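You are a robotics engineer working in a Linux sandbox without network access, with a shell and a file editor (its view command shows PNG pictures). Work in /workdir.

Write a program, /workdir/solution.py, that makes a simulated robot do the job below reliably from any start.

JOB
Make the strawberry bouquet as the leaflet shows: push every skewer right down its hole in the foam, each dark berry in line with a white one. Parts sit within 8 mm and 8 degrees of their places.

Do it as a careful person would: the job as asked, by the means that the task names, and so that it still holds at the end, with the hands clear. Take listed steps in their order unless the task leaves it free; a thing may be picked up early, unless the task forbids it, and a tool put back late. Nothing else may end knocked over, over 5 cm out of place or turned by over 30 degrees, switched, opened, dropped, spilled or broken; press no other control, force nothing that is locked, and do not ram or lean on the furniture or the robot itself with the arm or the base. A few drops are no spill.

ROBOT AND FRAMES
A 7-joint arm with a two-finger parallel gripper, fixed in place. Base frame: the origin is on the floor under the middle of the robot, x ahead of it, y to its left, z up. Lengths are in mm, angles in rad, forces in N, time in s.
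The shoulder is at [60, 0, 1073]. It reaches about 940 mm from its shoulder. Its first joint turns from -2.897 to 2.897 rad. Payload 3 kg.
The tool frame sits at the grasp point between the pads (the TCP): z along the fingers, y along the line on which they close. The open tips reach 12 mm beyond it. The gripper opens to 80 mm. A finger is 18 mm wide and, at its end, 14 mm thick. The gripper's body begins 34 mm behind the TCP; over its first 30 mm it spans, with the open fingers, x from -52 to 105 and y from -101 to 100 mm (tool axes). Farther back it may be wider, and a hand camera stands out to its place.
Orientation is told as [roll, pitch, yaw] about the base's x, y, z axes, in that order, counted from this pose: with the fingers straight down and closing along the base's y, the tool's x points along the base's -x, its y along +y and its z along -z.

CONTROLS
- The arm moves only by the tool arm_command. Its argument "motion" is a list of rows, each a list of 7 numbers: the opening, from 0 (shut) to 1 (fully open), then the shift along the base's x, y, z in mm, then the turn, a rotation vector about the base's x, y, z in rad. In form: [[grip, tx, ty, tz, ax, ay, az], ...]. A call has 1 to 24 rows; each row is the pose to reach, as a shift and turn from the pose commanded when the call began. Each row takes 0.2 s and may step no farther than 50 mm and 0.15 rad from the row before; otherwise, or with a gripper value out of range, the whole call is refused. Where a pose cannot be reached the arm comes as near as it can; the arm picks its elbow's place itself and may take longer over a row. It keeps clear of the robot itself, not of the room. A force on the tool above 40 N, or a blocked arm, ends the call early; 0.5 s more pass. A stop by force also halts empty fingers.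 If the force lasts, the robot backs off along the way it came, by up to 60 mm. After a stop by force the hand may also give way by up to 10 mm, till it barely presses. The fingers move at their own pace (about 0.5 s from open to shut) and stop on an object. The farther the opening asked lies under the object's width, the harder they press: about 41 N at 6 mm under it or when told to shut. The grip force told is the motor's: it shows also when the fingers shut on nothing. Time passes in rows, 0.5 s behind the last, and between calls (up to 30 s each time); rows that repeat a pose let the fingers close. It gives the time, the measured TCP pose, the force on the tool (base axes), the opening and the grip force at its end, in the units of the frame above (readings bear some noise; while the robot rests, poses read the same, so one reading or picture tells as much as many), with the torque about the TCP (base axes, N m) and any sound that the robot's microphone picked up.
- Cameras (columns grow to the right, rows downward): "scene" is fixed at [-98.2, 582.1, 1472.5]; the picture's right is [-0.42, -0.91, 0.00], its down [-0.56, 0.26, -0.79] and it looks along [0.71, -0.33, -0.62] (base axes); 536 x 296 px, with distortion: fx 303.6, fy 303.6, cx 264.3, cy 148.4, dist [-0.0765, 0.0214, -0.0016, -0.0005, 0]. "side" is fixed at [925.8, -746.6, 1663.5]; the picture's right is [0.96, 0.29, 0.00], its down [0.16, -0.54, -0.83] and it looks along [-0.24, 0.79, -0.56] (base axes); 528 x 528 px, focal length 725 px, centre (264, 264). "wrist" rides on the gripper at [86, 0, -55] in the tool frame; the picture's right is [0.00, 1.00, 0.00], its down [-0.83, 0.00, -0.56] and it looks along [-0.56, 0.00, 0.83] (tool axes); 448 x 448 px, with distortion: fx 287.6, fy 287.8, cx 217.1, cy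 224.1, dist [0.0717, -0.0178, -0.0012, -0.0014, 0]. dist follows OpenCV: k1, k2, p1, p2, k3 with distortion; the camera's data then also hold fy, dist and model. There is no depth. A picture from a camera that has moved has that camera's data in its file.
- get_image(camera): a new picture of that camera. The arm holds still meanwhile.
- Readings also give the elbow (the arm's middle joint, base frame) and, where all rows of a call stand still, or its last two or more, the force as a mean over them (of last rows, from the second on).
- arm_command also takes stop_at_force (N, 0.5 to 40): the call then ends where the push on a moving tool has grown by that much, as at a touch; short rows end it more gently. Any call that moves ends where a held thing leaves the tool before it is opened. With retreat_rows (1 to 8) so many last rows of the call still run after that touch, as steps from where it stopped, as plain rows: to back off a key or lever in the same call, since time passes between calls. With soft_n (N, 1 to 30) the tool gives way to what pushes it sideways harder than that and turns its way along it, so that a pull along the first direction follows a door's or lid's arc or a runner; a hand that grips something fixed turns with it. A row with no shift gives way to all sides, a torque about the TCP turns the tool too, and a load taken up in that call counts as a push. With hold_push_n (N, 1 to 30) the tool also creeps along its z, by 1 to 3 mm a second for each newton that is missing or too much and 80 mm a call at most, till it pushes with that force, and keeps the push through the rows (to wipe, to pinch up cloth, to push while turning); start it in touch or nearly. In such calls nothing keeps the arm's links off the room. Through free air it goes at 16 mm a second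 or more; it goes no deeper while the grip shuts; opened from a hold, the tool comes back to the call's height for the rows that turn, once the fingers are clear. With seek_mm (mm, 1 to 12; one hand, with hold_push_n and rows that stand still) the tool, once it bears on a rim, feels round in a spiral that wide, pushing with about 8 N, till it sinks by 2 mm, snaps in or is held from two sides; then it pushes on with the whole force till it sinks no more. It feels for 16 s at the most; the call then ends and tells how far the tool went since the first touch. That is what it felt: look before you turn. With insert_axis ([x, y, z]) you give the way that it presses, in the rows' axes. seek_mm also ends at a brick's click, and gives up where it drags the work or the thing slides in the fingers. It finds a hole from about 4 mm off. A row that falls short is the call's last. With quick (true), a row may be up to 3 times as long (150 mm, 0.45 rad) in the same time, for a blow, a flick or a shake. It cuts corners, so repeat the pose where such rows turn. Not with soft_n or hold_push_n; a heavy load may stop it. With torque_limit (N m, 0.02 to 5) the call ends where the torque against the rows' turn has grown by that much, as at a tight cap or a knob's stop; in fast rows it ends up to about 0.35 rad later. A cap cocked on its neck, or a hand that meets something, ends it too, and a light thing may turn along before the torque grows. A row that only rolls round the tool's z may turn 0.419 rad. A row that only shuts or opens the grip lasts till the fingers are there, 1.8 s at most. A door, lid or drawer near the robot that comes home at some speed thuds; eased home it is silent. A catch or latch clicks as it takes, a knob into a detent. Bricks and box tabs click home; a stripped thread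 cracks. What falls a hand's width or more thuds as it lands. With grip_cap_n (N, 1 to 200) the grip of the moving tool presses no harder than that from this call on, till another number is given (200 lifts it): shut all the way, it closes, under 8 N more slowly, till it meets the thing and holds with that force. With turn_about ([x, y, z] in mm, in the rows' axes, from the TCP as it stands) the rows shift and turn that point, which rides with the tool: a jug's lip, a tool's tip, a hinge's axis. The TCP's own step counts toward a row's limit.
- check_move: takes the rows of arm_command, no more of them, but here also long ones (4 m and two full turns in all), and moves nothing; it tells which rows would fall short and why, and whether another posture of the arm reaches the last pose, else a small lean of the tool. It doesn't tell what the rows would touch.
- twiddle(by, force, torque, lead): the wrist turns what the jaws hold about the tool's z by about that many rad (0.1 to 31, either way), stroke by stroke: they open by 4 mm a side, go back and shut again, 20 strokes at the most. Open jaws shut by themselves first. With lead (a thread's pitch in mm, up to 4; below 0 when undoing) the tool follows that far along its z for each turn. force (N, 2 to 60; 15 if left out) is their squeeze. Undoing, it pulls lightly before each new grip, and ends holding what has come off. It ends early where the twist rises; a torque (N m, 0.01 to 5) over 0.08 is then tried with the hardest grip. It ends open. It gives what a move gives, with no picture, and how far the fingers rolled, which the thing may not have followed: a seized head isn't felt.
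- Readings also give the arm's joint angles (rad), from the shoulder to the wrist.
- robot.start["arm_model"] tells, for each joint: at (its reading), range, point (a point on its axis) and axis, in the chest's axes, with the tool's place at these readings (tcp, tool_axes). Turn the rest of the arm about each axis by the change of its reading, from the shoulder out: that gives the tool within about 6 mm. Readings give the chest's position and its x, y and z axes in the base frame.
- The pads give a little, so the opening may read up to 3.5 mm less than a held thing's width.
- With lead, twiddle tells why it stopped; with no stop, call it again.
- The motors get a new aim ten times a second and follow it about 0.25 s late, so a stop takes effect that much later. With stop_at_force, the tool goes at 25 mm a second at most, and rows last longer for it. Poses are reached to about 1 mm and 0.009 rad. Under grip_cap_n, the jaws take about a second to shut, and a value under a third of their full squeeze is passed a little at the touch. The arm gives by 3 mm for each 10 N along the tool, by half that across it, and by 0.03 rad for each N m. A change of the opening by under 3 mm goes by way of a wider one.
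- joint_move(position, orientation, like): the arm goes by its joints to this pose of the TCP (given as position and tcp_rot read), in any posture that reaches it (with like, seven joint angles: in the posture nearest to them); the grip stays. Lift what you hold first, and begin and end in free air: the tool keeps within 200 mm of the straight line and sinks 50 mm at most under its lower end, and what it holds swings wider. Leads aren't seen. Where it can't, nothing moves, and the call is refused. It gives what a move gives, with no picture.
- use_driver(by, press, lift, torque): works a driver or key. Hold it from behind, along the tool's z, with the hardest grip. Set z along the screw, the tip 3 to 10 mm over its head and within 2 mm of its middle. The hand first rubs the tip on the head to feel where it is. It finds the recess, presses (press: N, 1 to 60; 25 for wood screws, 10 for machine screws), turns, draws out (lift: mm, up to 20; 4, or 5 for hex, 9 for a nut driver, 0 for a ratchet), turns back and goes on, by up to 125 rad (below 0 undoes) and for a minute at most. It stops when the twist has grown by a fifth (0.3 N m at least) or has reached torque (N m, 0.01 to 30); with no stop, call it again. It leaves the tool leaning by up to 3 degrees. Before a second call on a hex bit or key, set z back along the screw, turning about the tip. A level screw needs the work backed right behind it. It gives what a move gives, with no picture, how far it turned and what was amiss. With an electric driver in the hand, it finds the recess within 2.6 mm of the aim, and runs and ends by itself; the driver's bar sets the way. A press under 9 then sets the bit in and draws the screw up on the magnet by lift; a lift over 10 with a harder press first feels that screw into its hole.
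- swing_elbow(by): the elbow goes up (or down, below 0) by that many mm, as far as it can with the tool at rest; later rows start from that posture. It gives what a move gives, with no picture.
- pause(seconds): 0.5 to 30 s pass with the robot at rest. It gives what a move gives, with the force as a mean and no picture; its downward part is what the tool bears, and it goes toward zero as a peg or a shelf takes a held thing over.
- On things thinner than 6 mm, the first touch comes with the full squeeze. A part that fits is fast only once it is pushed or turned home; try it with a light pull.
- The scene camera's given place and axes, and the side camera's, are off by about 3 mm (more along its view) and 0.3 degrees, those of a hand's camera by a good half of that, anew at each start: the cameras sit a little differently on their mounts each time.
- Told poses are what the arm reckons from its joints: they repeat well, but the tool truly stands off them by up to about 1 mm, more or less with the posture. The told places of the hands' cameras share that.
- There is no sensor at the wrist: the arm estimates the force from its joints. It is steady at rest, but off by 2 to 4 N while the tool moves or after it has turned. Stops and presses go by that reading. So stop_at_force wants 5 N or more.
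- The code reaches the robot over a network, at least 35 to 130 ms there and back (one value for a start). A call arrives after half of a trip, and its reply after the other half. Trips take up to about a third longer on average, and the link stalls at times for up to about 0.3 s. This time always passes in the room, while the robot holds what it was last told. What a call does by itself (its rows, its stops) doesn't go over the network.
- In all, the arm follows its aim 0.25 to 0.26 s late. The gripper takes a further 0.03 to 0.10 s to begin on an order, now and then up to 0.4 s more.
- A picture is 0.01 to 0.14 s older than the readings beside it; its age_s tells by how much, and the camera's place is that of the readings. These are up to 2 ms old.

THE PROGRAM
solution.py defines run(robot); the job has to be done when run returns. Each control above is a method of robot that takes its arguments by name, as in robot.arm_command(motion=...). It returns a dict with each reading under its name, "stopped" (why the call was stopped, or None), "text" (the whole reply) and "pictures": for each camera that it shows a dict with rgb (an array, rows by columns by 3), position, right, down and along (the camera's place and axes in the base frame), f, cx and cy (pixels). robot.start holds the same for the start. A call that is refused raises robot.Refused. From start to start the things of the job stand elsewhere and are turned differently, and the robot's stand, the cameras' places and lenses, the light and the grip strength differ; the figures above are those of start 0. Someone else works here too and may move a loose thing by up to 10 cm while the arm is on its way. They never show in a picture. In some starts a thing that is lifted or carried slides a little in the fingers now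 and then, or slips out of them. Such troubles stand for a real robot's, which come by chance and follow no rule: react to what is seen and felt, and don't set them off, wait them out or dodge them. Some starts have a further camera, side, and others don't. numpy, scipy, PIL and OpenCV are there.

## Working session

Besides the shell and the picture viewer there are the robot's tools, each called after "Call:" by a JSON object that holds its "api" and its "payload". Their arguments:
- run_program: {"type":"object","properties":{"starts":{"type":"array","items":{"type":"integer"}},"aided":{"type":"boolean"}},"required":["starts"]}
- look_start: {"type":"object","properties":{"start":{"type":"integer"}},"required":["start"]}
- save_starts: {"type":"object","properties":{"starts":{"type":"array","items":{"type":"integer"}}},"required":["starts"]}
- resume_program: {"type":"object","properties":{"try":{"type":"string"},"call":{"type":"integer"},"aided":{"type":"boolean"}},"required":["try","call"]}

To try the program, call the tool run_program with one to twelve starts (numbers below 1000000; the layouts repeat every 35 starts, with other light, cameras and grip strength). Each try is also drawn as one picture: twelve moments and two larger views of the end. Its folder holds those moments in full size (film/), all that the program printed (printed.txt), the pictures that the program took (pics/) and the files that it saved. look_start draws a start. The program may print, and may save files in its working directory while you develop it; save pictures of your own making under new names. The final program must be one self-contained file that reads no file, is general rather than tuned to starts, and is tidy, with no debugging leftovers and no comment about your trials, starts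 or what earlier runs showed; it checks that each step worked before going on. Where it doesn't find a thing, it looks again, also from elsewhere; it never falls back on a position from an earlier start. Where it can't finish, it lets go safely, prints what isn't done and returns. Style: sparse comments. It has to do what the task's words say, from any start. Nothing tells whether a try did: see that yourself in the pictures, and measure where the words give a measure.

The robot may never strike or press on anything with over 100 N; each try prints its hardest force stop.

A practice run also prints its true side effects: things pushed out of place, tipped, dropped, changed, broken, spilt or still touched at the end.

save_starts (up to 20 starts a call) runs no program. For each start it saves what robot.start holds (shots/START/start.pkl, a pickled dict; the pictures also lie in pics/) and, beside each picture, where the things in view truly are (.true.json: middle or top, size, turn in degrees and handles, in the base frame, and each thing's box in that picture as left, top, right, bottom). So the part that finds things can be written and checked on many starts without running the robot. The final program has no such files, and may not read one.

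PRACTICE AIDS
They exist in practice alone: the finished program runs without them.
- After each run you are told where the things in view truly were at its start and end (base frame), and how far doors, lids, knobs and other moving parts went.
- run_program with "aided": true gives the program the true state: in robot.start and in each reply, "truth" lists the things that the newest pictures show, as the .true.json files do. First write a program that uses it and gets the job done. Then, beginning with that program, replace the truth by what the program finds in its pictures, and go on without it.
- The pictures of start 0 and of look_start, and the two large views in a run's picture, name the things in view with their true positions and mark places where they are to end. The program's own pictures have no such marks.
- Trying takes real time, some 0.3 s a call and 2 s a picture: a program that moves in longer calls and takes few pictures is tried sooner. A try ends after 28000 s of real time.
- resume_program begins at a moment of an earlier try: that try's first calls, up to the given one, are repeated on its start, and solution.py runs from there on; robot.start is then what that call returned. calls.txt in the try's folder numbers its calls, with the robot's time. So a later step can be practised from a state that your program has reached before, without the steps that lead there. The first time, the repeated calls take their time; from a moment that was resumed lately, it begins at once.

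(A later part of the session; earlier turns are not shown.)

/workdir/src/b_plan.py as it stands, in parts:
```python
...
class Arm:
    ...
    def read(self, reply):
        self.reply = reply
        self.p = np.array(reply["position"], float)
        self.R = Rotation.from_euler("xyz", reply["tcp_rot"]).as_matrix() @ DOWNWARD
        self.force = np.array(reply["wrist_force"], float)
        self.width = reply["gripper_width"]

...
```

```bash
cd /workdir && cat > rep.py <<'E'
import sys,glob,re,numpy as np
def judge(T):
    if not T: return 'no truth'
    pot=T[0]; c=np.array(pot['centre'][:2]); out=[]; used=set(); worst=0
    for t in T[1:]:
        k=t['name'].split()[0]
        if k not in('heart','pearl','pink','dark') or not('pop' in t['name'] or 'pick' in t['name']): continue
        r,z,a0={'heart':(0,933,0),'pearl':(40,909,45),'pink':(65,886,0),'dark':(65,886,45)}[k]
        d=[np.linalg.norm(np.r_[c+r*np.array([np.cos(a),np.sin(a)]),z]-t['centre']) for a in np.radians(pot['yaw']+a0+90*np.arange(4))]
        used.add((k,np.argmin(d))); worst=max(worst,min(d))
        if min(d)>5 or t['centre'][2]>z+2: out.append((k,t['centre'],t['tilt']))
        if k=='heart': hy=t['yaw']-pot['yaw']
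    return f"{'OK' if not out and len(used)==13 and abs(hy)<6 else 'BAD'} worst {worst:.1f} heart {hy} {out}"
for d in sorted(glob.glob(f'runs/{int(sys.argv[1]):03d}_*')):
    L=open(d+'/log.txt').read().split('\n'); end=[l for l in L if ' END ' in l]
    print('==',d,end[0].split()[0] if end else '',judge(eval(end[0].split(' END ')[1])) if end else 'unfinished','| stages',sum(' stage ' in l for l in L),'unseen',sum('measure_held False' in l for l in L),'jm',sum('joint_move' in l for l in L),'press',sum('slide<press_down' in l for l in L)//2)
    if len(sys.argv)>2: continue
    for l in L:
        if '!!' in l or ' path ' in l: print('  ',re.sub(r' q \[.*?\]','',l)[:210])
E
python3 rep.py 10; grep -n -m3 -A42 "choose" runs/010_start18/log.txt | sed -n 45,100p | cut -c1-170
```

```text
== runs/010_start0 475.4 OK worst 3.2 heart 0.0 [] | stages 17 unseen 11 jm 7 press 1
== runs/010_start18 457.9 OK worst 2.2 heart 0.0 [] | stages 13 unseen 6 jm 3 press 3
== runs/010_start8 488.3 OK worst 3.2 heart 1.0 [] | stages 13 unseen 5 jm 2 press 6
   239.8 !! 168 arm_command slide<press_down<push_home<insert [788.6, -282.3, 975.2] F [1.9, -1.1, 2.2] w 0.0 stopped in row 10: the force on the tool changed by as much as was asked; the commanded pose now lies o
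   369.0 !! 258 arm_command slide<press_down<push_home<insert [738.9, -348.9, 975.3] F [0.9, -2.6, 1.0] w 0.0 stopped in row 10: the force on the tool changed by as much as was asked; the commanded pose now lies o
85-73.4 PIC 48 look<look_at<watch_stand<take w 53.9 terr None
86-73.4       track_stand [837.3 131.3 776. ]-68.3  
87-75.1    49 arm_command go<take [846.3, 215.7, 968.0] F [-1.1, 0.9, 0.9] w 53.9 q [ 0.3  1.  -0.1  0.9  0.2  1.1 -0.5]
88-75.1 PIC 50 look<take w 53.9 terr None
89-75.1       locate_head ([ 1.6 -0.8  0.1] 0.72)  
90-77.0    51 arm_command slide<take [848.0, 214.1, 912.6] F [-0.1, 1.3, 1.1] w 53.9 q [ 0.3  1.  -0.1  1.   0.2  1.  -0.6]
91-78.7    52 arm_command take [848.3, 215.0, 911.9] F [0.0, 0.3, 0.1] w 34.8 q [ 0.3  1.  -0.1  1.   0.2  1.  -0.6]
92-78.7 PIC 53 look<take w 34.8 terr None
93-80.9    54 arm_command slide<take [847.8, 214.4, 968.2] F [-2.2, 0.3, -0.6] w 34.8 q [ 0.3  1.  -0.2  0.9  0.2  1.1 -0.6]
94-80.9 PIC 55 look<take w 34.8 terr [0.2 1.4 0.2]
95-80.9       head_drift 0.00  
96-80.9       plan_put (1 cost 0.5 spin 330 short 0)  
97-83.5    56 arm_command go<look_at<watch_pot<insert [644.9, 292.9, 1107.0] F [-1.7, -0.4, 1.6] w 34.8 q [ 0.6  0.3 -0.2  1.6  0.   1.3 -0.2]
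98-83.5 PIC 57 look<look_at<watch_pot<insert w 34.8 terr [0.7 1.8 0.1]
99-83.5       track_pot [676.5 316.7 858. ]-42.1  ([676.0, 316.0], -42.0)
100-83.5       head_drift 0.50  
101-83.5       trace_stick (white[621.4 275.9 933.5] True)  
102-83.5       head_drift 0.56  
103-83.5       trace_stick (white[621.4 275.9 933.5] True)  
104-83.5       measure_held True  [0.7 1.9 0.1]
105-83.5       plan_put (1 cost 0.5 spin 330 short 0)  
106-83.5       stage ([ 754.9  304.3 1041.5] )  [ 746.9  320.3 1036.5]
107-87.4    58 arm_command go<insert [754.6, 304.5, 1041.3] F [-0.7, 0.0, 0.2] w 34.8 q [ 0.5  0.8 -0.1  0.9  0.2  1.5 -0.3]
108-87.4 PIC 59 look<insert w 34.8 terr [-0.1  1.2 -0.2]
109-87.4       head_drift 0.56  
110-87.4       trace_stick (white[713.3 302.8 870.3] True)  
111-87.4       head_drift 0.56  
112-87.4       trace_stick (white[713.3 302.8 870.3] True)  
113-87.4       measure_held True  [-0.1  1.2 -0.2]
114-87.4       track_pot [676.8 316.3 858. ]-42.0  ([676.0, 316.0], -42.0)
115-88.8    60 arm_command go<insert [747.1, 319.9, 1035.0] F [0.2, -1.8, 0.7] w 34.8 q [ 0.5  0.8 -0.1  0.9  0.2  1.5 -0.3]
116-88.8 PIC 61 look<insert w 34.8 terr [-0.1  1.8 -0.1]
117-88.8       track_pot [676.9 316.7 858. ]-41.9  ([676.0, 316.0], -42.0)
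118-88.8       head_drift 0.00  
119-90.7    62 arm_command slide<insert [742.7, 320.3, 1022.2] F [-0.7, 0.6, 0.6] w 34.8 q [ 0.5  0.8 -0.1  1.   0.2  1.4 -0.3]
120-90.7 PIC 63 look<insert w 34.8 terr [ 0.2  1.2 -0.2]
121-90.7       head_drift 0.00  
122-93.4    64 arm_command slide<push_home<insert [732.8, 319.8, 983.0] F [1.2, 0.3, 3.6] w 34.8 q [ 0.5  0.8 -0.1  1.2  0.2  1.3 -0.3]
123-94.5    65 arm_command push_home<insert [732.5, 320.0, 980.3] F [-0.3, 0.4, -0.3] w 45.8 q [ 0.5  0.8 -0.1  1.2  0.2  1.3 -0.3]
124-96.5    66 arm_command slide<push_home<insert [746.2, 320.1, 1037.2] F [-0.4, 1.1, -2.6] w 45.8 q [ 0.5  0.8 -0.1  0.9  0.2  1.5 -0.3]
125-96.5 PIC 67 look<press_down<push_home<insert w 45.8 terr None
--
127:96.5       choose (([837.3 131.3 776. ]-68.3 5) white[ 59.2   0.  166.1] 3.14 4)  
128-99.5    68 arm_command go<look_at<watch_stand<take [796.6, 112.4, 1095.2] F [0.3, 1.0, 0.4] w 53.9 q [ 0.3  0.7 -0.3  1.   0.2  1.4 -0.4]
129-99.5 PIC 69 look<look_at<watch_stand<take w 53.9 terr None
130-99.5       track_stand [837.6 131.5 776. ]-68.3  
131-101.2    70 arm_command go<take [900.9, 76.9, 968.2] F [-2.0, 1.1, 0.3] w 53.9 q [ 0.2  1.  -0.2  1.   0.3  0.9 -0.4]
132-101.2 PIC 71 look<take w 53.9 terr None
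133-101.2       locate_head ([ 2.3 -1.2  0. ] 0.76)  
134-103.1    72 arm_command slide<take [903.2, 76.0, 911.8] F [-1.4, 0.5, 0.0] w 53.9 q [ 0.2  1.  -0.2  1.   0.3  0.8 -0.5]
135-104.8    73 arm_command take [903.4, 76.1, 912.3] F [-1.4, 0.6, -0.2] w 35.4 q [ 0.2  1.  -0.2  1.   0.3  0.8 -0.5]
136-104.8 PIC 74 look<take w 35.4 terr None
137-106.9    75 arm_command slide<take [904.0, 75.7, 968.2] F [-2.6, 1.6, -1.7] w 35.4 q [ 0.2  1.  -0.2  0.9  0.3  0.9 -0.4]
138-106.9 PIC 76 look<take w 35.4 terr [-1.1  1.5  0.6]
139-106.9       head_drift 0.00  
140-106.9       plan_put (4 cost 0.0 spin 0 short 0)  
```

```bash
cd /workdir && ls && wc -l src/* && cat mk.sh && cat src/a_geom.py src/b_plan.py
```

```text
base.py
dev.py
lv.py
m1.py
m2.py
m3.py
mk.sh
mont.py
mounts.pkl
ov.py
pics
rep.py
runs
shots
solution.py
src
start0
study.py
sv.py
t1.py
t2.py
t3.py
t4.py
t5.py
t6.py
t7.py
util.py
v
  164 src/a_geom.py
  252 src/b_plan.py
  211 src/c_view.py
  221 src/d_find.py
  451 src/e_job.py
  145 src/x_aided.py
   72 src/x_log.py
   14 src/x_t.py
 1530 total
cd /workdir; cat src/[a-f]_*.py > solution.py; [ "$1" = final ] || cat src/x_log.py >> solution.py; python3 -c "import ast;ast.parse(open('solution.py').read())"
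"""Builds the strawberry bouquet: heart, white, pink and dark berries, in the leaflet's order."""
from dataclasses import dataclass, field, replace

import cv2
import numpy as np
from scipy.optimize import least_squares, linear_sum_assignment
from scipy.spatial import cKDTree
from scipy.spatial.transform import Rotation

UP = np.array([0.0, 0.0, 1.0])
DOWNWARD = np.diag([-1.0, 1.0, -1.0])

# Sizes of the parts, in mm.
ORDER = ("heart", "white", "pink", "dark")
LENGTH = {"heart": 242.0, "white": 201.0, "pink": 166.0, "dark": 166.0}
WAIST = {"heart": 15.0, "white": 28.0, "pink": 28.0, "dark": 28.0}
WIDTH = {"heart": 55.0, "white": 35.5, "pink": 35.5, "dark": 35.5}
BERRY_PROFILE = np.array([(-1.7, 0), (-0.8, 4.2), (1.3, 7.7), (4.8, 10.6), (9.3, 13.1), (14.5, 15.5),
                          (19.7, 17.2), (25, 18.3), (30, 18.4), (35, 17.6), (39, 15.2), (41.2, 11), (42.5, 4)])
HEART_PROFILE = np.array([(4, 6), (3, 13), (5, 20), (11, 24), (19, 24), (27, 19), (35, 12), (43, 4)], float)
FOAM_HEIGHT, RIM_HEIGHT, RIM_RADIUS = 128.0, 138.0, 74.0
STICK_RADIUS, MOUTH_RADIUS, HOLE_DROP = 1.75, 5.25, 46.0
STAND_SIZE = np.array([200.0, 124.0, 46.0])
SLOT_DEPTH = 40.0
SLOTS = np.array([(x, y) for x in (-75, 0, 75) for y in (-40, 40)] + [(-37.5, 0), (37.5, 0)])
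# Kind, radius, bearing and outward tilt of each hole in the foam.
HOLES = [("heart", 0.0, 0.0, 0.0)] + [
    (kind, radius, np.radians(first + 90 * k), np.radians(tilt))
    for kind, radius, first, tilt in (("white", 26, 45, 14), ("pink", 50, 0, 26), ("dark", 50, 45, 26))
    for k in range(4)]

# The arm: link lengths, the longest shoulder-to-wrist span and the last joint's usable range.
UPPER_ARM, FOREARM, FOREARM_KINK = 326.6, 392.8, 0.212
FLANGE, WRIST_OFFSET, SPAN = 207.0, 88.0, 715.0
ROLL_RANGE = (-3.36, 1.8)
PAD = np.array([0.0, 0.0, 3.5])
CAMERA_PLACE = np.array([85.1, 0.0, -55.6])
NO_BALLS = np.zeros((0, 4))


def unit(v):
    v = np.asarray(v, float)
    return v / np.maximum(np.linalg.norm(v, axis=-1, keepdims=True), 1e-9)


def dot(a, b):
    return (a * b).sum(-1)


def heading(angle):
    return np.stack([np.cos(angle), np.sin(angle), np.zeros_like(angle)], -1)


def frame(z, x):
    """Axes (as columns) with the given z, and x as near to the given one as can be."""
    z = unit(z)
    x = unit(x - z * dot(z, x)[..., None])
    return np.stack(np.broadcast_arrays(x, np.cross(z, x), z), -1)


def wrap(angle, period):
    return (angle + period / 2) % period - period / 2


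def bearing_of(v):
    return np.arctan2(v[1], v[0])


def rotation(vector):
    return Rotation.from_rotvec(vector).as_matrix()


def balls_at(points, radius):
    return np.c_[points, np.broadcast_to(radius, len(points))]


def gripped(kind, lean=0.0, side=1.0):
    """A skewer in the tool's frame, held by its waist, its tip leaning toward the camera's side."""
    axis = -np.array([np.sin(lean), 0, np.cos(lean)])
    return Skewer(kind, PAD - axis * (LENGTH[kind] - WAIST[kind]), axis, np.array([0, side, 0]))


@dataclass(eq=False)
class Skewer:
    """A berry pop or the heart pick; the axis runs from the tip to the head."""
    kind: str
    tip: np.ndarray
    axis: np.ndarray
    across: np.ndarray

    def below_top(self, depth):
        return self.tip + np.multiply.outer(LENGTH[self.kind] - np.asarray(depth, float), self.axis)

    @property
    def waist(self):
        return self.below_top(WAIST[self.kind])

    def placed(self, p, R):
        return Skewer(self.kind, p + R @ self.tip, R @ self.axis, R @ self.across)

    def seen_from(self, p, R):
        return self.placed(-R.T @ p, R.T)

    def tool_poses(self, held, spins):
        """The tool's poses that put a held skewer onto this one, turned about its axis by each spin."""
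        R = frame(self.axis, self.across) @ rotation(np.multiply.outer(spins, UP)) @ frame(held.axis, held.across).T
        return self.tip - R @ held.tip, R

    def head_balls(self):
        if self.kind != "heart":
            return balls_at(self.below_top([8, 17, 29]), [9, 15, 18.5])
        middle, side = self.below_top(HEART_PROFILE[:, 0]), np.outer(HEART_PROFILE[:, 1], self.across)
        return balls_at(np.r_[middle + side, middle - side], 3.5)

    def balls(self):
        return np.r_[self.head_balls(), balls_at(self.below_top(np.arange(52, LENGTH[self.kind] - 50, 15)), 4)]


@dataclass(eq=False)
class Pot:
    centre: np.ndarray  # middle of the foam's top
    yaw: float

    def mouths(self):
        radius, bearing = np.array([h[1:3] for h in HOLES]).T
        return self.centre + radius[:, None] * heading(self.yaw + bearing)

    def seat(self, hole):
        """The skewer that belongs in this hole, pushed right down."""
        kind, _, bearing, tilt = HOLES[hole]
        axis = np.sin(tilt) * heading(self.yaw + bearing) + np.cos(tilt) * UP
        return Skewer(kind, self.mouths()[hole] - axis * hole_depth(hole), axis, heading(self.yaw))

    def balls(self):
        ring = heading(np.arange(24) * np.pi / 12)
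        rim = self.centre + RIM_RADIUS * ring + (RIM_HEIGHT - FOAM_HEIGHT - 4) * UP
        body = self.centre - np.outer([72, 100], UP)
        return np.r_[balls_at(rim, 4), balls_at(body, [68, 62])]


def hole_depth(hole):
    return HOLE_DROP / np.cos(HOLES[hole][3])


@dataclass(eq=False)
class Stand:
    centre: np.ndarray  # middle of the top face
    yaw: float
    stock: dict = field(default_factory=dict)  # the kind of skewer in each slot

    def at(self, local):
        return self.centre + np.asarray(local) @ frame(UP, heading(self.yaw)).T

    def corners(self):
        return self.at(STAND_SIZE * [(x, y, z) for x in (-.5, .5) for y in (-.5, .5) for z in (0, -1)])

    def seat(self, slot, kind):
        return Skewer(kind, self.at([*SLOTS[slot], -SLOT_DEPTH]), UP, heading(self.yaw))

    def balls(self):
        grid = [(x, y, -20) for x in (-81, -40, 0, 40, 81) for y in (-43, 0, 43)]
        return balls_at(self.at(grid), 23)


def box_distance(x, y, z, half):
    x, y, z = np.abs(x) - half[0], np.abs(y) - half[1], np.abs(z) - half[2]
    outside = np.sqrt(np.maximum(x, 0) ** 2 + np.maximum(y, 0) ** 2 + np.maximum(z, 0) ** 2)
    return outside + np.minimum(np.maximum(np.maximum(x, y), z), 0)


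def rod_distance(q, a, b, radius):
    """From points q (3, poses, points) to a rod whose ends are (3,) or (poses, 3)."""
    a, b = (np.atleast_2d(np.float32(end)).T[:, :, None] for end in (a, b))
    q, span = q - a, b - a
    t = np.clip((q * span).sum(0) / (span * span).sum(0), 0, 1)
    return np.sqrt(((q - t * span) ** 2).sum(0)) - radius


class Planner:
    """Reach, clearance and paths of the hand among obstacles that are given as balls."""

    def __init__(self, shoulder):
        self.shoulder = shoulder
        self.random = np.random.default_rng(0)

    def wrist(self, P, z):
        """The wrist's centre, and the direction from it to the tool's axis."""
        flange = P - FLANGE * z
        out = frame(z, flange - self.shoulder)[..., 0]
        return flange - WRIST_OFFSET * out, out

    def stretch(self, P, R):
        return np.linalg.norm(self.wrist(P, R[..., 2])[0] - self.shoulder, axis=-1)

    def roll(self, P, R):
        return self.roll_from(self.wrist(P, R[..., 2])[1], R)

    @staticmethod
    def roll_from(out, R):
        middle = np.mean(ROLL_RANGE)
        return middle + wrap(np.arctan2(dot(out, R[..., 1]), -dot(out, R[..., 0])) - middle, 2 * np.pi)

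    def axes(self, P, z, roll):
        out = self.wrist(P, z)[1]
        roll = np.asarray(roll)[..., None]
        return frame(z, -np.cos(roll) * out - np.sin(roll) * np.cross(z, out))

    def wrist_angles(self, P, R):
        """The last two joints' angles, with the elbow up."""
        z = R[..., 2]
        out = self.wrist(P, z)[1]
        for _ in range(3):
            span = P - FLANGE * z - WRIST_OFFSET * out - self.shoulder
            length = np.clip(np.linalg.norm(span, axis=-1, keepdims=True), 100, UPPER_ARM + FOREARM - 0.1)
            dip = np.arccos((length ** 2 + FOREARM ** 2 - UPPER_ARM ** 2) / (2 * length * FOREARM)) + FOREARM_KINK
            forearm = np.cos(dip) * unit(span) - np.sin(dip) * frame(span, UP)[..., 0]
            side = frame(z, forearm)[..., 0]
            out = side * np.sign(dot(side, out))[..., None]
        return np.arctan2(dot(forearm, out), dot(forearm, z)), self.roll_from(out, R)

    def strain(self, P, R, slack=0.0):
        """How awkward each pose is for the arm; infinite where it is out of reach."""
        roll, (bend, twist), over = self.roll(P, R), self.wrist_angles(P, R), self.stretch(P, R) - SPAN
        fits = ((over < slack) & (over > 290 - SPAN) & (bend > -0.25)
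                & (np.minimum(roll, twist) > ROLL_RANGE[0]) & (np.maximum(roll, twist) < ROLL_RANGE[1]))
        return np.where(fits, 0.4 * np.abs(roll + 0.6) + 15 * np.maximum(0.5 - bend, 0)
                        + 0.05 * np.maximum(over + 20, 0) + 0.7 * np.maximum(over, 0), np.inf)

    def within_reach(self, p, R, pivot):
        """The pose, tipped about the pivot toward the shoulder as far as the arm's reach demands."""
        for _ in range(150):
            if self.stretch(p, R) <= SPAN:
                break
            turn = rotation(0.003 * unit(np.cross(self.wrist(p, R[:, 2])[0] - pivot, self.shoulder - pivot)))
            p, R = pivot + turn @ (p - pivot), turn @ R
        return p, R

    def viewpoint(self, target, distance, z, roll, slant=22):
        """The pose, pointing along z, whose camera has the target so many degrees off that direction."""
        sight = np.array([-np.sin(np.radians(slant)), 0, np.cos(np.radians(slant))])
        p = target + distance * UP
        for _ in range(4):
            R = self.axes(p, unit(z), roll)
            p = target - R @ (CAMERA_PLACE + distance * sight)
        return self.within_reach(p, R, target)

    def clearance(self, P, R, balls, opening, held=None):
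        """For each pose, the gap between the balls and the hand, the forearm or the held skewer."""
        if len(P) > 200:
            return np.concatenate([self.clearance(P[i:i + 200], R[i:i + 200], balls, opening, held)
                                   for i in range(0, len(P), 200)])
        q = np.ascontiguousarray(((balls[:, :3] - P[:, None]) @ R).transpose(2, 0, 1), np.float32)
        x, y, z = q
        finger = np.abs(y) - np.float32(opening / 2)
        tapered = np.maximum(np.abs(x) - 0.19 * np.clip(-z - 34, 0, 70), 0)
        wrist, out = self.wrist(P, R[..., 2])
        back, left, wrist = (np.einsum("ni,nij->nj", v, R) for v in
                             (unit(self.shoulder - wrist), np.cross(out, R[..., 2]), wrist - P))
        gaps = [box_distance(x, finger - 7, z - 3, (9, 7, 9)),
                box_distance(x, finger - 17, z + 20, (10, 9, 14)),
                box_distance(tapered, y, z + 81, (18.5, 102, 47)),
                box_distance(x + 41, y, z + 61.5, (11, 17, 18)),
                rod_distance(q, (92, -5, -65), (92, 5, -65), 17),
                rod_distance(q, (30, 0, -92), (85, 0, -72), 7),
                rod_distance(q, (0, 0, -135), (0, 0, -250), 48),
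                rod_distance(q, wrist, wrist + 80 * left, 58),
                rod_distance(q, wrist + 80 * left, wrist + 250 * back + 40 * left, 52)]
        if held is not None:
            gaps.append(rod_distance(q, held.tip, held.waist, 2))
            gaps.append(rod_distance(q, held.waist, held.waist + held.axis, WIDTH[held.kind] / 2 + 1))
        return (np.minimum.reduce(gaps) - balls[:, 3]).min(1)

    def poses(self, knots):
        P, lean = knots[..., :3], knots[..., 3:5]
        z = unit(np.concatenate([lean, -np.ones_like(lean[..., :1])], -1))
        return P, self.axes(P, z, knots[..., 5])

    def path(self, start, goal, balls, floor, opening, held=None):
        """Closely spaced poses from start to goal with their clearances, or None."""
        a, b = (np.r_[p, -R[:2, 2] / R[2, 2], self.roll(p, R)] for p, R in (start, goal))
        scale = np.array([1, 1, 1, 170, 170, 110])
        lowest = held.tip if held is not None else np.array([0, 0, 12.0])
        ends = self.poses(np.array([a, b]))
        end_gaps = self.clearance(*ends, balls, opening, held)
        longest = max(SPAN, self.stretch(*ends).max()) + 0.5
        floor = min(floor, (ends[0] + ends[1] @ lowest)[:, 2].min() - 1)

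        def judge(knots):
            P, R = self.poses(knots)
            gap = self.clearance(P, R, balls, opening, held)
            away = [np.linalg.norm(P - end[:3], axis=1) for end in (a, b)]
            wanted = np.minimum(np.minimum(*(min(g - 1, 12) + 0.12 * d for g, d in zip(end_gaps, away))), 30)
            stretch = self.stretch(P, R)
            beyond = (np.maximum(stretch - longest, 0) + np.maximum(300 - stretch, 0)
                      + np.maximum(floor - (P + R @ lowest)[:, 2], 0))
            return np.maximum(wanted - gap, 0) + 3 * np.maximum(min(4, end_gaps.min()) - gap, 0), beyond, gap

        def sample(vias, step):
            knots = [a, *vias, b]
            legs = [np.linspace(u, v, int(np.linalg.norm((v - u) * scale) / step) + 2)[1:]
                    for u, v in zip(knots, knots[1:])]
            return np.concatenate(legs)

        def cost(vias, step=12):
            near, beyond, _ = judge(sample(vias, step))
            fault = near + 3 * beyond
            length = np.linalg.norm(np.diff([a, *vias, b], axis=0) * scale, axis=1).sum()
            return fault.max() + 0.1 * fault.sum() + 0.002 * length, fault.max(), vias

        def raised(knot, other, rise, share):
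            via = knot + share * (other - knot)
            via[2] = max(knot[2] + rise, via[2])
            for _ in range(10):
                if self.stretch(*self.poses(via)) < SPAN - 3:
                    break
                via[3:5] += 0.06 * unit(via[:2] - self.shoulder[:2])
            return via

        if cost(np.zeros((0, 6)), 3)[1] <= 1:
            knots = sample([], 3)
            return (*self.poses(knots), judge(knots)[2])
        rises = ((0, 0.3), (70, 0), (70, 0.15), (140, 0), (140, 0.15), (210, 0.05))
        guesses = sorted((cost(np.array([raised(a, b, *u), raised(b, a, *v)])) for u in rises for v in rises),
                         key=lambda c: c[0])
        for attempt, best in enumerate(guesses[:8]):
            step = 12 if attempt == 0 else 6
            if best[1] > 1 or attempt:
                u, v = best[2]
                best = cost(np.array([(2 * a + u) / 3, u, (u + v) / 2, v, (v + 2 * b) / 3]), step)
            for _ in range(500):
                if best[1] <= 1:
                    break
                nudge = self.random.normal(size=best[2].shape) / scale * self.random.choice([4, 12, 35])
                nudge *= self.random.random((len(nudge), 1)) < 0.4
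                best = min(best, cost(best[2] + nudge, step), key=lambda c: c[0])
            knots = sample(best[2], 3)
            _, beyond, gap = judge(knots)
            if beyond.max() < 1.5 and gap.min() > min(3, end_gaps.min() - 1.5):
                return (*self.poses(knots), gap)
        return None


class Setback(Exception):
    """A step did not work out."""


class Arm:
    """Moves the tool, keeping track of the commanded (aim) and the measured pose."""

    def __init__(self, robot):
        self.robot = robot
        self.read(robot.start)
        self.aim = (self.p, self.R)
        self.opening = self.width

    def read(self, reply):
        self.reply = reply
        self.p = np.array(reply["position"], float)
        self.R = Rotation.from_euler("xyz", reply["tcp_rot"]).as_matrix() @ DOWNWARD
        self.force = np.array(reply["wrist_force"], float)
        self.width = reply["gripper_width"]

    def follow(self, poses, **options):
        """Runs through the poses, one a row; False if the arm was stopped or fell short."""
        for first in range(0, len(poses), 24):
            part = poses[first:first + 24]
            p0, R0 = self.aim
            rows = [[min(self.opening / 80, 1.0), *(p - p0), *Rotation.from_matrix(R @ R0.T).as_rotvec()]
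                    for p, R in part]
            self.read(self.robot.arm_command(motion=np.array(rows).tolist(), **options))
            self.aim = part[-1]
            if self.reply["stopped"] or "out of reach" in self.reply["text"]:
                self.aim = (self.p, self.R)
                return False
        return True

    def steps_to(self, p, R, step):
        p0, R0 = self.aim
        turn = Rotation.from_matrix(R @ R0.T).as_rotvec()
        count = int(max(np.linalg.norm(p - p0) / step, np.linalg.norm(turn) / min(0.12, step / 150))) + 1
        return [(p0 + share * (p - p0), rotation(share * turn) @ R0) for share in np.arange(1, count + 1) / count]

    def line(self, p, R, step=15.0, **options):
        return self.follow(self.steps_to(p, R, step), **options)

    def travel(self, P, R, gap, **options):
        """Follows a planned path, more slowly where it is tight."""
        P, R = np.r_[[self.aim[0]], P], np.r_[[self.aim[1]], R]
        turns = Rotation.from_matrix(R[1:] @ R[:-1].transpose(0, 2, 1)).magnitude()
        effort = np.maximum(np.linalg.norm(np.diff(P, axis=0), axis=1) / 44, turns / 0.13)
        effort /= np.clip(gap / 45, 0.22, 1)
        poses, spent = [], 0.0
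        for k, more in enumerate(effort):
            if spent + more > 1:
                poses.append((P[k], R[k]))
                spent = 0.0
            spent += more
        return self.follow(poses + [(P[-1], R[-1])], **options)

    def grip(self, opening, **options):
        self.opening = opening
        return self.follow([self.aim] * 2, **options)

    def raise_elbow(self, bearing):
        """Brings a sagging elbow back over the line to the wrist; needs free air around the hand."""
        joints = list(self.reply["joint angles"])
        if abs(joints[2]) > 0.45:
            joints[0], joints[2], joints[4] = float(bearing), 0.0, 0.0
            try:
                self.read(self.robot.joint_move(position=self.reply["position"],
                                                orientation=self.reply["tcp_rot"], like=joints))
            except self.robot.Refused:
                self.read(self.robot.swing_elbow(by=200))
            self.aim = (self.p, self.R)
```

```bash
cd /workdir && cat src/e_job.py
```

```text
LIFT, HOVER, ENTRY = 56.0, 8.0, 8.0
GRIP_FORCE = 18
# Ways to look at a thing: the tool's lean away from the robot and to the left, and its roll.
OUTLOOKS = ((0, 0, 0.0), (0.3, 0.2, -1.5), (0.1, -0.3, 1.4), (0.35, 0, -3.0), (-0.25, 0, 0.0), (0.1, 0.4, -0.7))


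@dataclass(eq=False)
class Option:
    """A way to take or place a skewer; short is how far above its seat the fingers must let go."""
    cost: float
    spin: float
    short: float = 0.0


class Bench:
    """What is known of the pot, the stands and the skewers, and the choice of grasps among them."""

    def __init__(self, planner):
        self.planner = planner
        self.pot, self.stands, self.filled = None, [], set()

    @property
    def table(self):
        return self.pot.centre[2] - FOAM_HEIGHT

    def free_holes(self, kind):
        return [hole for hole, entry in enumerate(HOLES) if entry[0] == kind and hole not in self.filled]

    def stocked(self, kind=None):
        return [(stand, slot) for stand in self.stands for slot in stand.stock if kind in (None, stand.stock[slot])]

    def skewers(self, without=None):
        return ([self.pot.seat(hole) for hole in self.filled if hole != without]
                + [stand.seat(slot, stand.stock[slot]) for stand, slot in self.stocked() if (stand, slot) != without])

    def heads(self, without=None):
        return np.vstack([NO_BALLS] + [balls_at(s.below_top([20]), 27) if s.kind == "heart" else s.head_balls()
                                       for s in self.skewers(without)])

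    def balls(self, without=None):
        return np.vstack([thing.balls() for thing in (self.pot, *self.stands, *self.skewers(without))])

    def options(self, target, held, balls, opening, rises):
        """For each feasible spin about the target: its strain, and the gaps at these rises along the axis."""
        spins = np.zeros(1) if target.kind == "heart" else np.radians(np.arange(0, 360, 10))
        P, R = target.tool_poses(held, spins)
        strain = np.maximum(self.planner.strain(P, R), self.planner.strain(P + rises[-1] * target.axis, R, 12))
        keep = np.isfinite(strain)
        gaps = np.zeros((0, len(rises))) if not keep.any() else np.stack(
            [self.planner.clearance(P[keep] + rise * target.axis, R[keep], balls, opening) for rise in rises], 1)
        return spins[keep], strain[keep], gaps

    def best_pick(self, target, held, balls):
        spins, strain, gaps = self.options(target, held, balls, WIDTH[target.kind] + 18, [0, LIFT])
        gaps = gaps.min(1)
        costs = strain + 0.7 * np.maximum(18 - gaps, 0) + 2 * np.maximum(6 - gaps, 0)
        return min((Option(c, s) for c, s, gap in zip(costs, spins, gaps) if gap > 1),
                   key=lambda o: o.cost, default=None)

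    def best_put(self, hole, held, balls):
        depth = hole_depth(hole)
        rises = [0, depth - 27, depth - 18, depth + HOVER]
        spins, strain, gaps = self.options(self.pot.seat(hole), held, balls, WIDTH[held.kind] + 10, rises)
        gaps = np.minimum.accumulate(gaps[:, ::-1], 1)[:, :0:-1]
        costs = strain[:, None] + np.maximum(13 - gaps, 0) + 2 * np.maximum(6 - gaps, 0) + [0, 8, 12]
        return min((Option(costs[i, j], spins[i], rises[j]) for i, j in np.argwhere(gaps > 0)),
                   key=lambda o: o.cost, default=None)

    def choose(self, kind):
        """The next skewer of this kind, its grasp, the spin to take it at and its hole; the hardest first."""
        places, holes = self.stocked(kind), self.free_holes(kind)
        costs, plans = np.full((len(places), len(holes)), 1e4), {}
        all_balls, others = self.balls(), [self.balls(place) for place in places]
        in_view = np.degrees(np.arcsin(95 / (LENGTH[kind] - WAIST[kind])))
        for lean in np.arange(-20, in_view - 4, 5):
            awkward = 0.06 * abs(lean) + 0.6 * max(lean - in_view + 13, -10 - lean, 0)
            for side in (1, -1) if kind == "heart" else (1,):
                held = gripped(kind, np.radians(lean), side)
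                picks = [self.best_pick(stand.seat(slot, kind), held, balls)
                         for (stand, slot), balls in zip(places, others)]
                puts = [self.best_put(hole, held, all_balls) for hole in holes]
                for i, j in np.ndindex(costs.shape):
                    if picks[i] and puts[j] and awkward + picks[i].cost + puts[j].cost < costs[i, j]:
                        costs[i, j] = awkward + picks[i].cost + puts[j].cost
                        plans[i, j] = places[i], held, picks[i].spin, holes[j]
        pairs = [pair for pair in zip(*linear_sum_assignment(costs)) if pair in plans]
        if not pairs:
            raise Setback(f"no {kind} skewer can be taken to a free hole")
        return plans[max(pairs, key=lambda pair: costs[pair])]

    def plainness(self, eyes, tips):
        """How far the lines of sight through a held tip pass from all that could hide or mimic it."""
        pot, ring = self.pot, heading(np.arange(48) * np.pi / 24)
        clutter = [self.heads() + [0, 0, 0, 3], balls_at(pot.mouths(), MOUTH_RADIUS + 1)]
        clutter += [balls_at(pot.centre + (RIM_RADIUS - 2) * ring + rise * UP, 7) for rise in (4, -14)]
        clutter += [stand.balls() + [0, 0, 0, 10] for stand in self.stands]
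        clutter += [balls_at(s.below_top(np.arange(45, LENGTH[s.kind] - 42, 6)), 3) for s in self.skewers()]
        ways = tips - eyes
        foam, table = (eyes + ways * (z - eyes[:, 2:]) / np.minimum(ways[:, 2:], -1)
                       for z in (pot.centre[2], self.table))
        ends = np.where(np.linalg.norm(foam - pot.centre, axis=1, keepdims=True) < RIM_RADIUS, foam, table)
        astray = np.linalg.norm((ends - pot.centre)[:, :2], axis=1)
        return sight_gap(eyes, ends, np.vstack(clutter)), astray


class Job:
    def __init__(self, robot):
        self.robot, self.arm = robot, Arm(robot)
        model, chest = robot.start["arm_model"], np.array(robot.start["chest position"], float)
        self.planner = Planner(chest + np.array(model["point"][1]) @ np.array(robot.start["chest axes"]))
        self.bench = Bench(self.planner)
        self.mount = np.zeros(6)
        self.held = None  # the skewer in the fingers, in the tool's frame
        self.grip_record = None  # a view and the opening when its head's place there was last known

    # Moving and looking

    def look(self):
        return View(self.robot.get_image(camera="wrist")["pictures"]["wrist"], self.mount)

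    def expect(self, moved):
        if self.held and self.arm.width < WIDTH[self.held.kind] / 3:
            raise Setback(f"the {self.held.kind} skewer left the fingers")
        if not moved:
            raise Setback(f"the arm fell short ({self.arm.reply['stopped'] or 'out of reach'})")

    def go(self, p, R):
        arm, bench = self.arm, self.bench
        balls, floor = (bench.balls(), bench.pot.centre[2] + 8) if bench.pot else (np.zeros((1, 4)), 0)
        path = self.planner.path(arm.aim, (p, R), balls, floor, max(arm.opening, arm.width), self.held)
        if path is None:
            raise Setback("there is no clear way for the hand")
        self.expect(arm.travel(*path))

    def slide(self, p, R, skewer, rises, step, **options):
        """Moves along the skewer's axis between two rises above the pose (p, R)."""
        rises = np.linspace(*rises, int(abs(rises[1] - rises[0]) / step) + 2)
        poses = [self.planner.within_reach(p + rise * skewer.axis, R, skewer.tip + rise * skewer.axis)
                 for rise in rises]
        return self.arm.follow(self.arm.steps_to(*poses[0], step) + poses[1:], **options)

    def look_at(self, target, distance, outlook, margin=30):
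        """Takes the camera at least this far from the target, clear of everything, and looks."""
        out = unit((target - self.planner.shoulder) * [1, 1, 0])
        z = outlook[0] * out + outlook[1] * np.cross(UP, out) - UP
        for extra in range(0, 300, 15):
            p, R = self.planner.viewpoint(target, distance + extra, z, np.clip(outlook[2], -3.1, 1.6))
            if not self.bench.pot or self.planner.clearance(p[None], R[None], self.bench.balls(), 80,
                                                            self.held)[0] > margin:
                break
        self.go(p, R)
        if not self.held:
            self.arm.raise_elbow(bearing_of(self.planner.wrist(p, R[:, 2])[0] - self.planner.shoulder))
        return self.look()

    def in_the_way(self, without=None):
        balls = [self.bench.heads(without), pad_balls(self.arm.p, self.arm.R, self.arm.width)]
        return np.vstack(balls + ([self.held.placed(self.arm.p, self.arm.R).balls()] if self.held else []))

    # Finding the pot, the stands and the skewers

    def survey(self):
        base, bench = self.planner.shoulder, self.bench
        for turn, radius in ((25, 680), (-20, 680), (65, 680), (-60, 680), (5, 520), (45, 520), (-40, 520)):
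            view = self.look_at(base + radius * heading(np.radians(turn)) - 300 * UP, 620, OUTLOOKS[0])
            bench.pot = find_pot(view, (base[2] - 320, base[2] - 120))
            if bench.pot:
                break
        else:
            raise Setback("the pot is nowhere to be seen")
        sightings, views = [(view, *sight_holes(view, bench.pot, NO_BALLS))], [view]
        for outlook in OUTLOOKS[2], OUTLOOKS[4], OUTLOOKS[1], OUTLOOKS[3]:
            views.append(self.look_at(bench.pot.centre, 270, outlook))
            pot = find_pot(views[-1], bench.pot.centre[2] + np.array([-40, 40]))
            if pot:
                sightings.append((views[-1], *sight_holes(views[-1], self.settle_pot(pot), NO_BALLS)))
        if len(sightings) < 4:
            raise Setback("the pot's holes don't show from enough sides")
        bench.pot, self.mount = calibrate(sightings, bench.pot)
        self.find_stands(views)
        # The heart faces the robot across the line of the stands.
        left, right = (f(bench.stands, key=lambda s: bearing_of(s.centre - base)) for f in (max, min))
        line = bearing_of(right.centre - left.centre)
        bench.pot.yaw = line + wrap(bench.pot.yaw - line, np.pi / 2)
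        for stand in bench.stands:
            stand.yaw = line + wrap(stand.yaw - line, np.pi)
        self.take_stock()

    def settle_pot(self, pot):
        pot.yaw = self.bench.pot.yaw + wrap(pot.yaw - self.bench.pot.yaw, np.pi / 2)
        self.bench.pot = pot
        return pot

    def find_stands(self, views):
        bench = self.bench
        bench.stands, level = [], bench.table + STAND_SIZE[2]
        offset = bench.pot.centre - self.planner.shoulder
        further = [self.planner.shoulder + rotation(turn * UP) @ offset for turn in (0.45, -0.45, 0.9, -0.9, 0)]

        def is_new(block):
            return all(np.linalg.norm(block.centre - s.centre) > STAND_SIZE[1] for s in bench.stands)

        while len(bench.stands) < 2:
            if not views and not further:
                raise Setback("the two stands are nowhere to be seen")
            view = views.pop(0) if views else self.look_at(further.pop(0), 520, OUTLOOKS[0])
            for block in wooden_blocks(view, level):
                stand = track_stand(view, block, NO_BALLS)
                if stand and is_new(stand):
                    bench.stands.append(stand)

    def watch_stand(self, stand, outlook):
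        """Looks at a stand and brings its place up to date."""
        for attempt, outlook in enumerate((outlook, *OUTLOOKS)):
            view = self.look_at(stand.centre + 60 * UP, 340 + 40 * attempt, outlook, 60)
            blocks = [b for b in wooden_blocks(view, stand.centre[2]) if np.linalg.norm(b.centre - stand.centre) < 170]
            for guess in (stand, *blocks):
                found = track_stand(view, guess, self.in_the_way() if guess is stand else NO_BALLS)
                if found:
                    stand.centre, stand.yaw = found.centre, stand.yaw + wrap(found.yaw - stand.yaw, np.pi)
                    return view
        raise Setback("a stand is no longer to be seen")

    def take_stock(self):
        """Finds which skewer is in which slot, from more and more sides until none is missing."""
        bench, fits = self.bench, {}
        wanted = {kind: len(bench.free_holes(kind)) for kind in ORDER}
        for count, outlook in enumerate(OUTLOOKS[:4], 1):
            for stand in bench.stands[::(-1) ** count]:
                view = self.watch_stand(stand, outlook)
                for slot in range(len(SLOTS)):
                    for kind in filter(wanted.get, ORDER):
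                        fit = locate_head(view, stand.seat(slot, kind), np.eye(3), [(-4, 4), (-4, 4), (-.5, .5)],
                                          pad_balls(self.arm.p, self.arm.R, self.arm.width))[1]
                        fits.setdefault((stand, slot, kind), []).append(fit)
                stand.stock = {}
            scores = {key: np.median(values) if count > 2 else min(values) for key, values in fits.items()}
            for stand, slot, kind in sorted(scores, key=scores.get, reverse=True):
                if scores[stand, slot, kind] > 0.3 and len(bench.stocked(kind)) < wanted[kind]:
                    stand.stock.setdefault(slot, kind)
            if count > 1 and len(bench.stocked()) == sum(wanted.values()):
                return

    def follow_pot(self, view, least=4):
        pot = track_pot(view, self.bench.pot, self.in_the_way(), least)
        return pot and self.settle_pot(pot)

    def watch_pot(self, roll):
        """Looks at the pot and brings its place up to date."""
        bench = self.bench
        for attempt, outlook in enumerate(((0.2 - 0.2 * np.cos(roll), 0, roll), *OUTLOOKS)):
            view = self.look_at(bench.pot.centre, 330 + 25 * attempt, outlook)
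            if self.follow_pot(view):
                return view
            pot = find_pot(view, bench.pot.centre[2] + np.array([-20, 20]))
            if pot:
                pot.centre = view.on_level(view.project(pot.centre), bench.pot.centre[2])[0]
                self.settle_pot(pot)
                if self.follow_pot(view):
                    return view
        raise Setback("the pot is no longer to be seen")

    # One skewer

    def take(self, place, held, spin):
        arm, (stand, slot), kind = self.arm, place, held.kind
        arm.opening = WIDTH[kind] + 18
        target = stand.seat(slot, kind)
        roll = self.planner.roll(*target.tool_poses(held, spin))
        self.watch_stand(stand, (0.2 - 0.2 * np.cos(roll), 0, roll))
        if np.linalg.norm(stand.seat(slot, kind).tip - target.tip) > 6:
            raise Setback("the stand has moved")
        target = stand.seat(slot, kind)
        p, R = target.tool_poses(held, spin)
        self.go(*self.planner.within_reach(p + LIFT * UP, R, target.tip + LIFT * UP))
        shift, fit = locate_head(self.look(), target, np.eye(3), [(-9, 9), (-9, 9), (-.7, .7)], self.in_the_way(place))
        if fit < 0.3:
            raise Setback(f"the {kind} skewer is not in its slot")
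        target.axis = unit(target.waist + shift - target.tip)
        p = p + shift
        self.expect(self.slide(p, R, target, (LIFT, 0), 12))
        arm.grip(0, grip_cap_n=GRIP_FORCE)
        if abs(arm.width - WIDTH[kind]) > 5:
            raise Setback(f"the fingers missed the {kind} skewer")
        self.held, self.grip_record = target.seen_from(arm.p, arm.R), (self.look(), arm.width)
        self.held.tip[1] -= self.held.waist[1]
        del stand.stock[slot]
        self.expect(self.slide(p, R, target, (0, LIFT), 10))
        self.measure_head(self.look())
        sunk = stand.centre[2] + 12 - self.held.placed(arm.p, arm.R).tip[2]
        if sunk > 0:
            self.expect(self.slide(p, R, target, (LIFT, LIFT + sunk), 10))

    def measure_head(self, view):
        """Finds the held head anew if it has moved in the fingers."""
        arm, (before, width) = self.arm, self.grip_record
        skewer = self.held.placed(arm.p, arm.R)
        if head_drift(before, view, skewer) < 4.5 and abs(arm.width - width) < 0.7:
            return
        shift, fit = locate_head(view, skewer, frame(skewer.axis, arm.R[:, 1]).T, [(-1.4, 1.4), (-3, 3), (-20, 10)],
                                 pad_balls(arm.p, arm.R, arm.width))
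        if fit > 0.25:
            self.held = replace(self.held, tip=self.held.tip + shift @ arm.R)

    def measure_held(self, view):
        """Brings the held skewer's place in the fingers up to date; False if its tip doesn't show plainly."""
        arm = self.arm
        for _ in range(2):
            self.measure_head(view)
            skewer, shown = trace_stick(view, self.held.placed(arm.p, arm.R))
            if not shown or self.bench.plainness(view.eye[None], skewer.tip[None])[0][0] < 1.5:
                return False
            self.held = skewer.seen_from(arm.p, arm.R)
        return True

    def stage(self, p, R, attempt):
        """A pose near (p, R) from which the whole held stick shows, its tip against a plain ground."""
        span = np.r_[-130:-40:18, -40:41:8, 58:131:18]
        shifts = np.stack(np.meshgrid(span, span, [5, 25, 60, 110]), -1).reshape(-1, 3)
        P, held = p + shifts, self.held
        P = P[(self.planner.stretch(P, R) < SPAN) & np.isfinite(self.planner.strain(P, R))]
        eyes, Rs = P + R @ CAMERA_PLACE, np.broadcast_to(R, (len(P), 3, 3))
        plain, astray = self.bench.plainness(eyes, P + R @ held.tip)
        shown = np.min([sight_gap(eyes, P + R @ point, self.bench.heads())
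                        for point in held.below_top(np.linspace(50, LENGTH[held.kind], 7))], 0)
        gap = self.planner.clearance(P, Rs, self.bench.balls(), self.arm.width, held)
        wanted = 9 + 6 * attempt
        merit = (np.minimum(np.minimum(plain, shown - 2), wanted) + 2 * np.minimum(gap, 10)
                 - 0.05 * np.linalg.norm(P - p, axis=1) - 0.03 * np.maximum(astray - 150, 0))
        return P[merit.argmax()], R

    def plan_put(self, hole):
        """The hole, if need be another one, and the best way to it with the skewer as it now lies in the fingers."""
        balls = self.bench.balls()
        for hole in sorted(self.bench.free_holes(self.held.kind), key=lambda h: h != hole):
            option = self.bench.best_put(hole, self.held, balls)
            if option:
                return hole, option
        raise Setback(f"the {self.held.kind} skewer can't be brought to a hole")

    def over_hole(self, hole, spin):
        seat = self.bench.pot.seat(hole)
        p, R = seat.tool_poses(self.held, spin)
        rise = (hole_depth(hole) + HOVER) * seat.axis
        return self.planner.within_reach(p + rise, R, seat.tip + rise)

    def insert(self, hole):
        arm, bench = self.arm, self.bench
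        hole, option = self.plan_put(hole)
        roll = self.planner.roll(*self.over_hole(hole, option.spin))
        self.measure_held(self.watch_pot(roll))
        unseen = 0
        for _ in range(10):
            hole, option = self.plan_put(hole)
            expected = self.held
            self.go(*self.stage(*self.over_hole(hole, option.spin), unseen))
            staged = self.look()
            if not self.measure_held(staged):
                unseen += 1
                continue
            if np.linalg.norm(self.held.tip - expected.tip) > 6:
                continue
            pot_seen = self.follow_pot(staged, 3)
            self.go(*self.over_hole(hole, option.spin))
            hovering = self.look()
            if not (self.follow_pot(hovering, 3) or pot_seen):
                before = bench.pot
                self.watch_pot(roll)
                if np.linalg.norm(bench.pot.mouths() - before.mouths(), axis=1).max() > 2:
                    continue
                self.go(*self.over_hole(hole, option.spin))
                hovering = self.look()
            skewer = self.held.placed(arm.p, arm.R)
            if head_drift(staged, hovering, skewer) > 0.9:
                continue

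            seat, depth = bench.pot.seat(hole), hole_depth(hole)
            p, R = seat.tool_poses(self.held, option.spin)
            p = p + 0.7 * (self.held.placed(*arm.aim).tip - skewer.tip)
            entered = self.slide(p, R, seat, (depth + HOVER, depth - ENTRY), 4, stop_at_force=8)
            self.expect(True)
            if entered and head_drift(hovering, self.look(), self.held.placed(arm.p, arm.R)) < 3.5:
                self.push_home(hole, p, R, option.short)
                return hole
            self.expect(self.slide(p, R, seat, (self.rise(seat), depth + HOVER), 5))
        raise Setback(f"the {self.held.kind} skewer doesn't find its hole")

    def rise(self, seat):
        return (self.held.placed(*self.arm.aim).tip - seat.tip) @ seat.axis

    def push_home(self, hole, p, R, short):
        arm, seat, depth = self.arm, self.bench.pot.seat(hole), hole_depth(hole)
        self.slide(p, R, seat, (depth - ENTRY, short or -3), 5, stop_at_force=16)
        rise, self.held = self.rise(seat), None
        arm.grip(WIDTH[seat.kind] + 10)
        self.bench.filled.add(hole)
        self.expect(self.slide(p, R, seat, (rise, max(depth + HOVER, rise + 44)), 10))
        self.press_down(hole, rise > 2)

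    def height_in_hole(self, view, hole):
        seat = self.bench.pot.seat(hole)
        shift, fit = locate_head(view, seat, frame(seat.axis, view.eye - seat.tip).T, [(-2, 2), (-4, 4), (-3, 42)],
                                 self.in_the_way(hole))
        return shift @ seat.axis if fit > 0.3 else None

    def press_down(self, hole, anyway):
        """Presses a skewer down with the shut fingertips for as long as it stands high."""
        arm, seat = self.arm, self.bench.pot.seat(hole)
        for attempt in range(3):
            height = self.height_in_hole(self.look(), hole)
            if not (anyway and attempt == 0) and (height is None or height < 4):
                return
            back = arm.aim
            p, R = seat.below_top(0) - 12 * back[1][:, 2], back[1]
            start = (back[0] - p) @ seat.axis
            arm.grip(0)
            self.slide(p, R, seat, (start, -2), 5, stop_at_force=10 + 4 * attempt)
            self.expect(self.slide(p, R, seat, ((arm.aim[0] - p) @ seat.axis, start), 10))
            arm.opening = WIDTH[seat.kind] + 10
            self.expect(arm.line(*back))

    def let_go(self):
        """Opens the fingers and draws the hand back along them."""
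        self.held = None
        self.arm.grip(max(self.arm.width + 10, 46))
        p, R = self.arm.aim
        self.arm.line(*self.planner.within_reach(p - 30 * R[:, 2] + 20 * UP, R, p), step=10)

    def build(self):
        bench = self.bench
        self.survey()
        for kind in ORDER:
            for _ in range(len(bench.free_holes(kind)) + 6):
                if not bench.free_holes(kind) or not bench.stocked(kind):
                    break
                try:
                    place, held, spin, hole = bench.choose(kind)
                    self.take(place, held, spin)
                    self.insert(hole)
                except Setback as setback:
                    print(f"Starting over with a {kind} skewer: {setback}.")
                    self.let_go()
                    self.take_stock()
        self.arm.opening = 80
        for roll in (0, -1.5):
            view = self.watch_pot(roll)
            print(heart_turn(view, bench.pot.seat(0)), [self.height_in_hole(view, h) for h in range(13)])


def run(robot):
    Job(robot).build()
```

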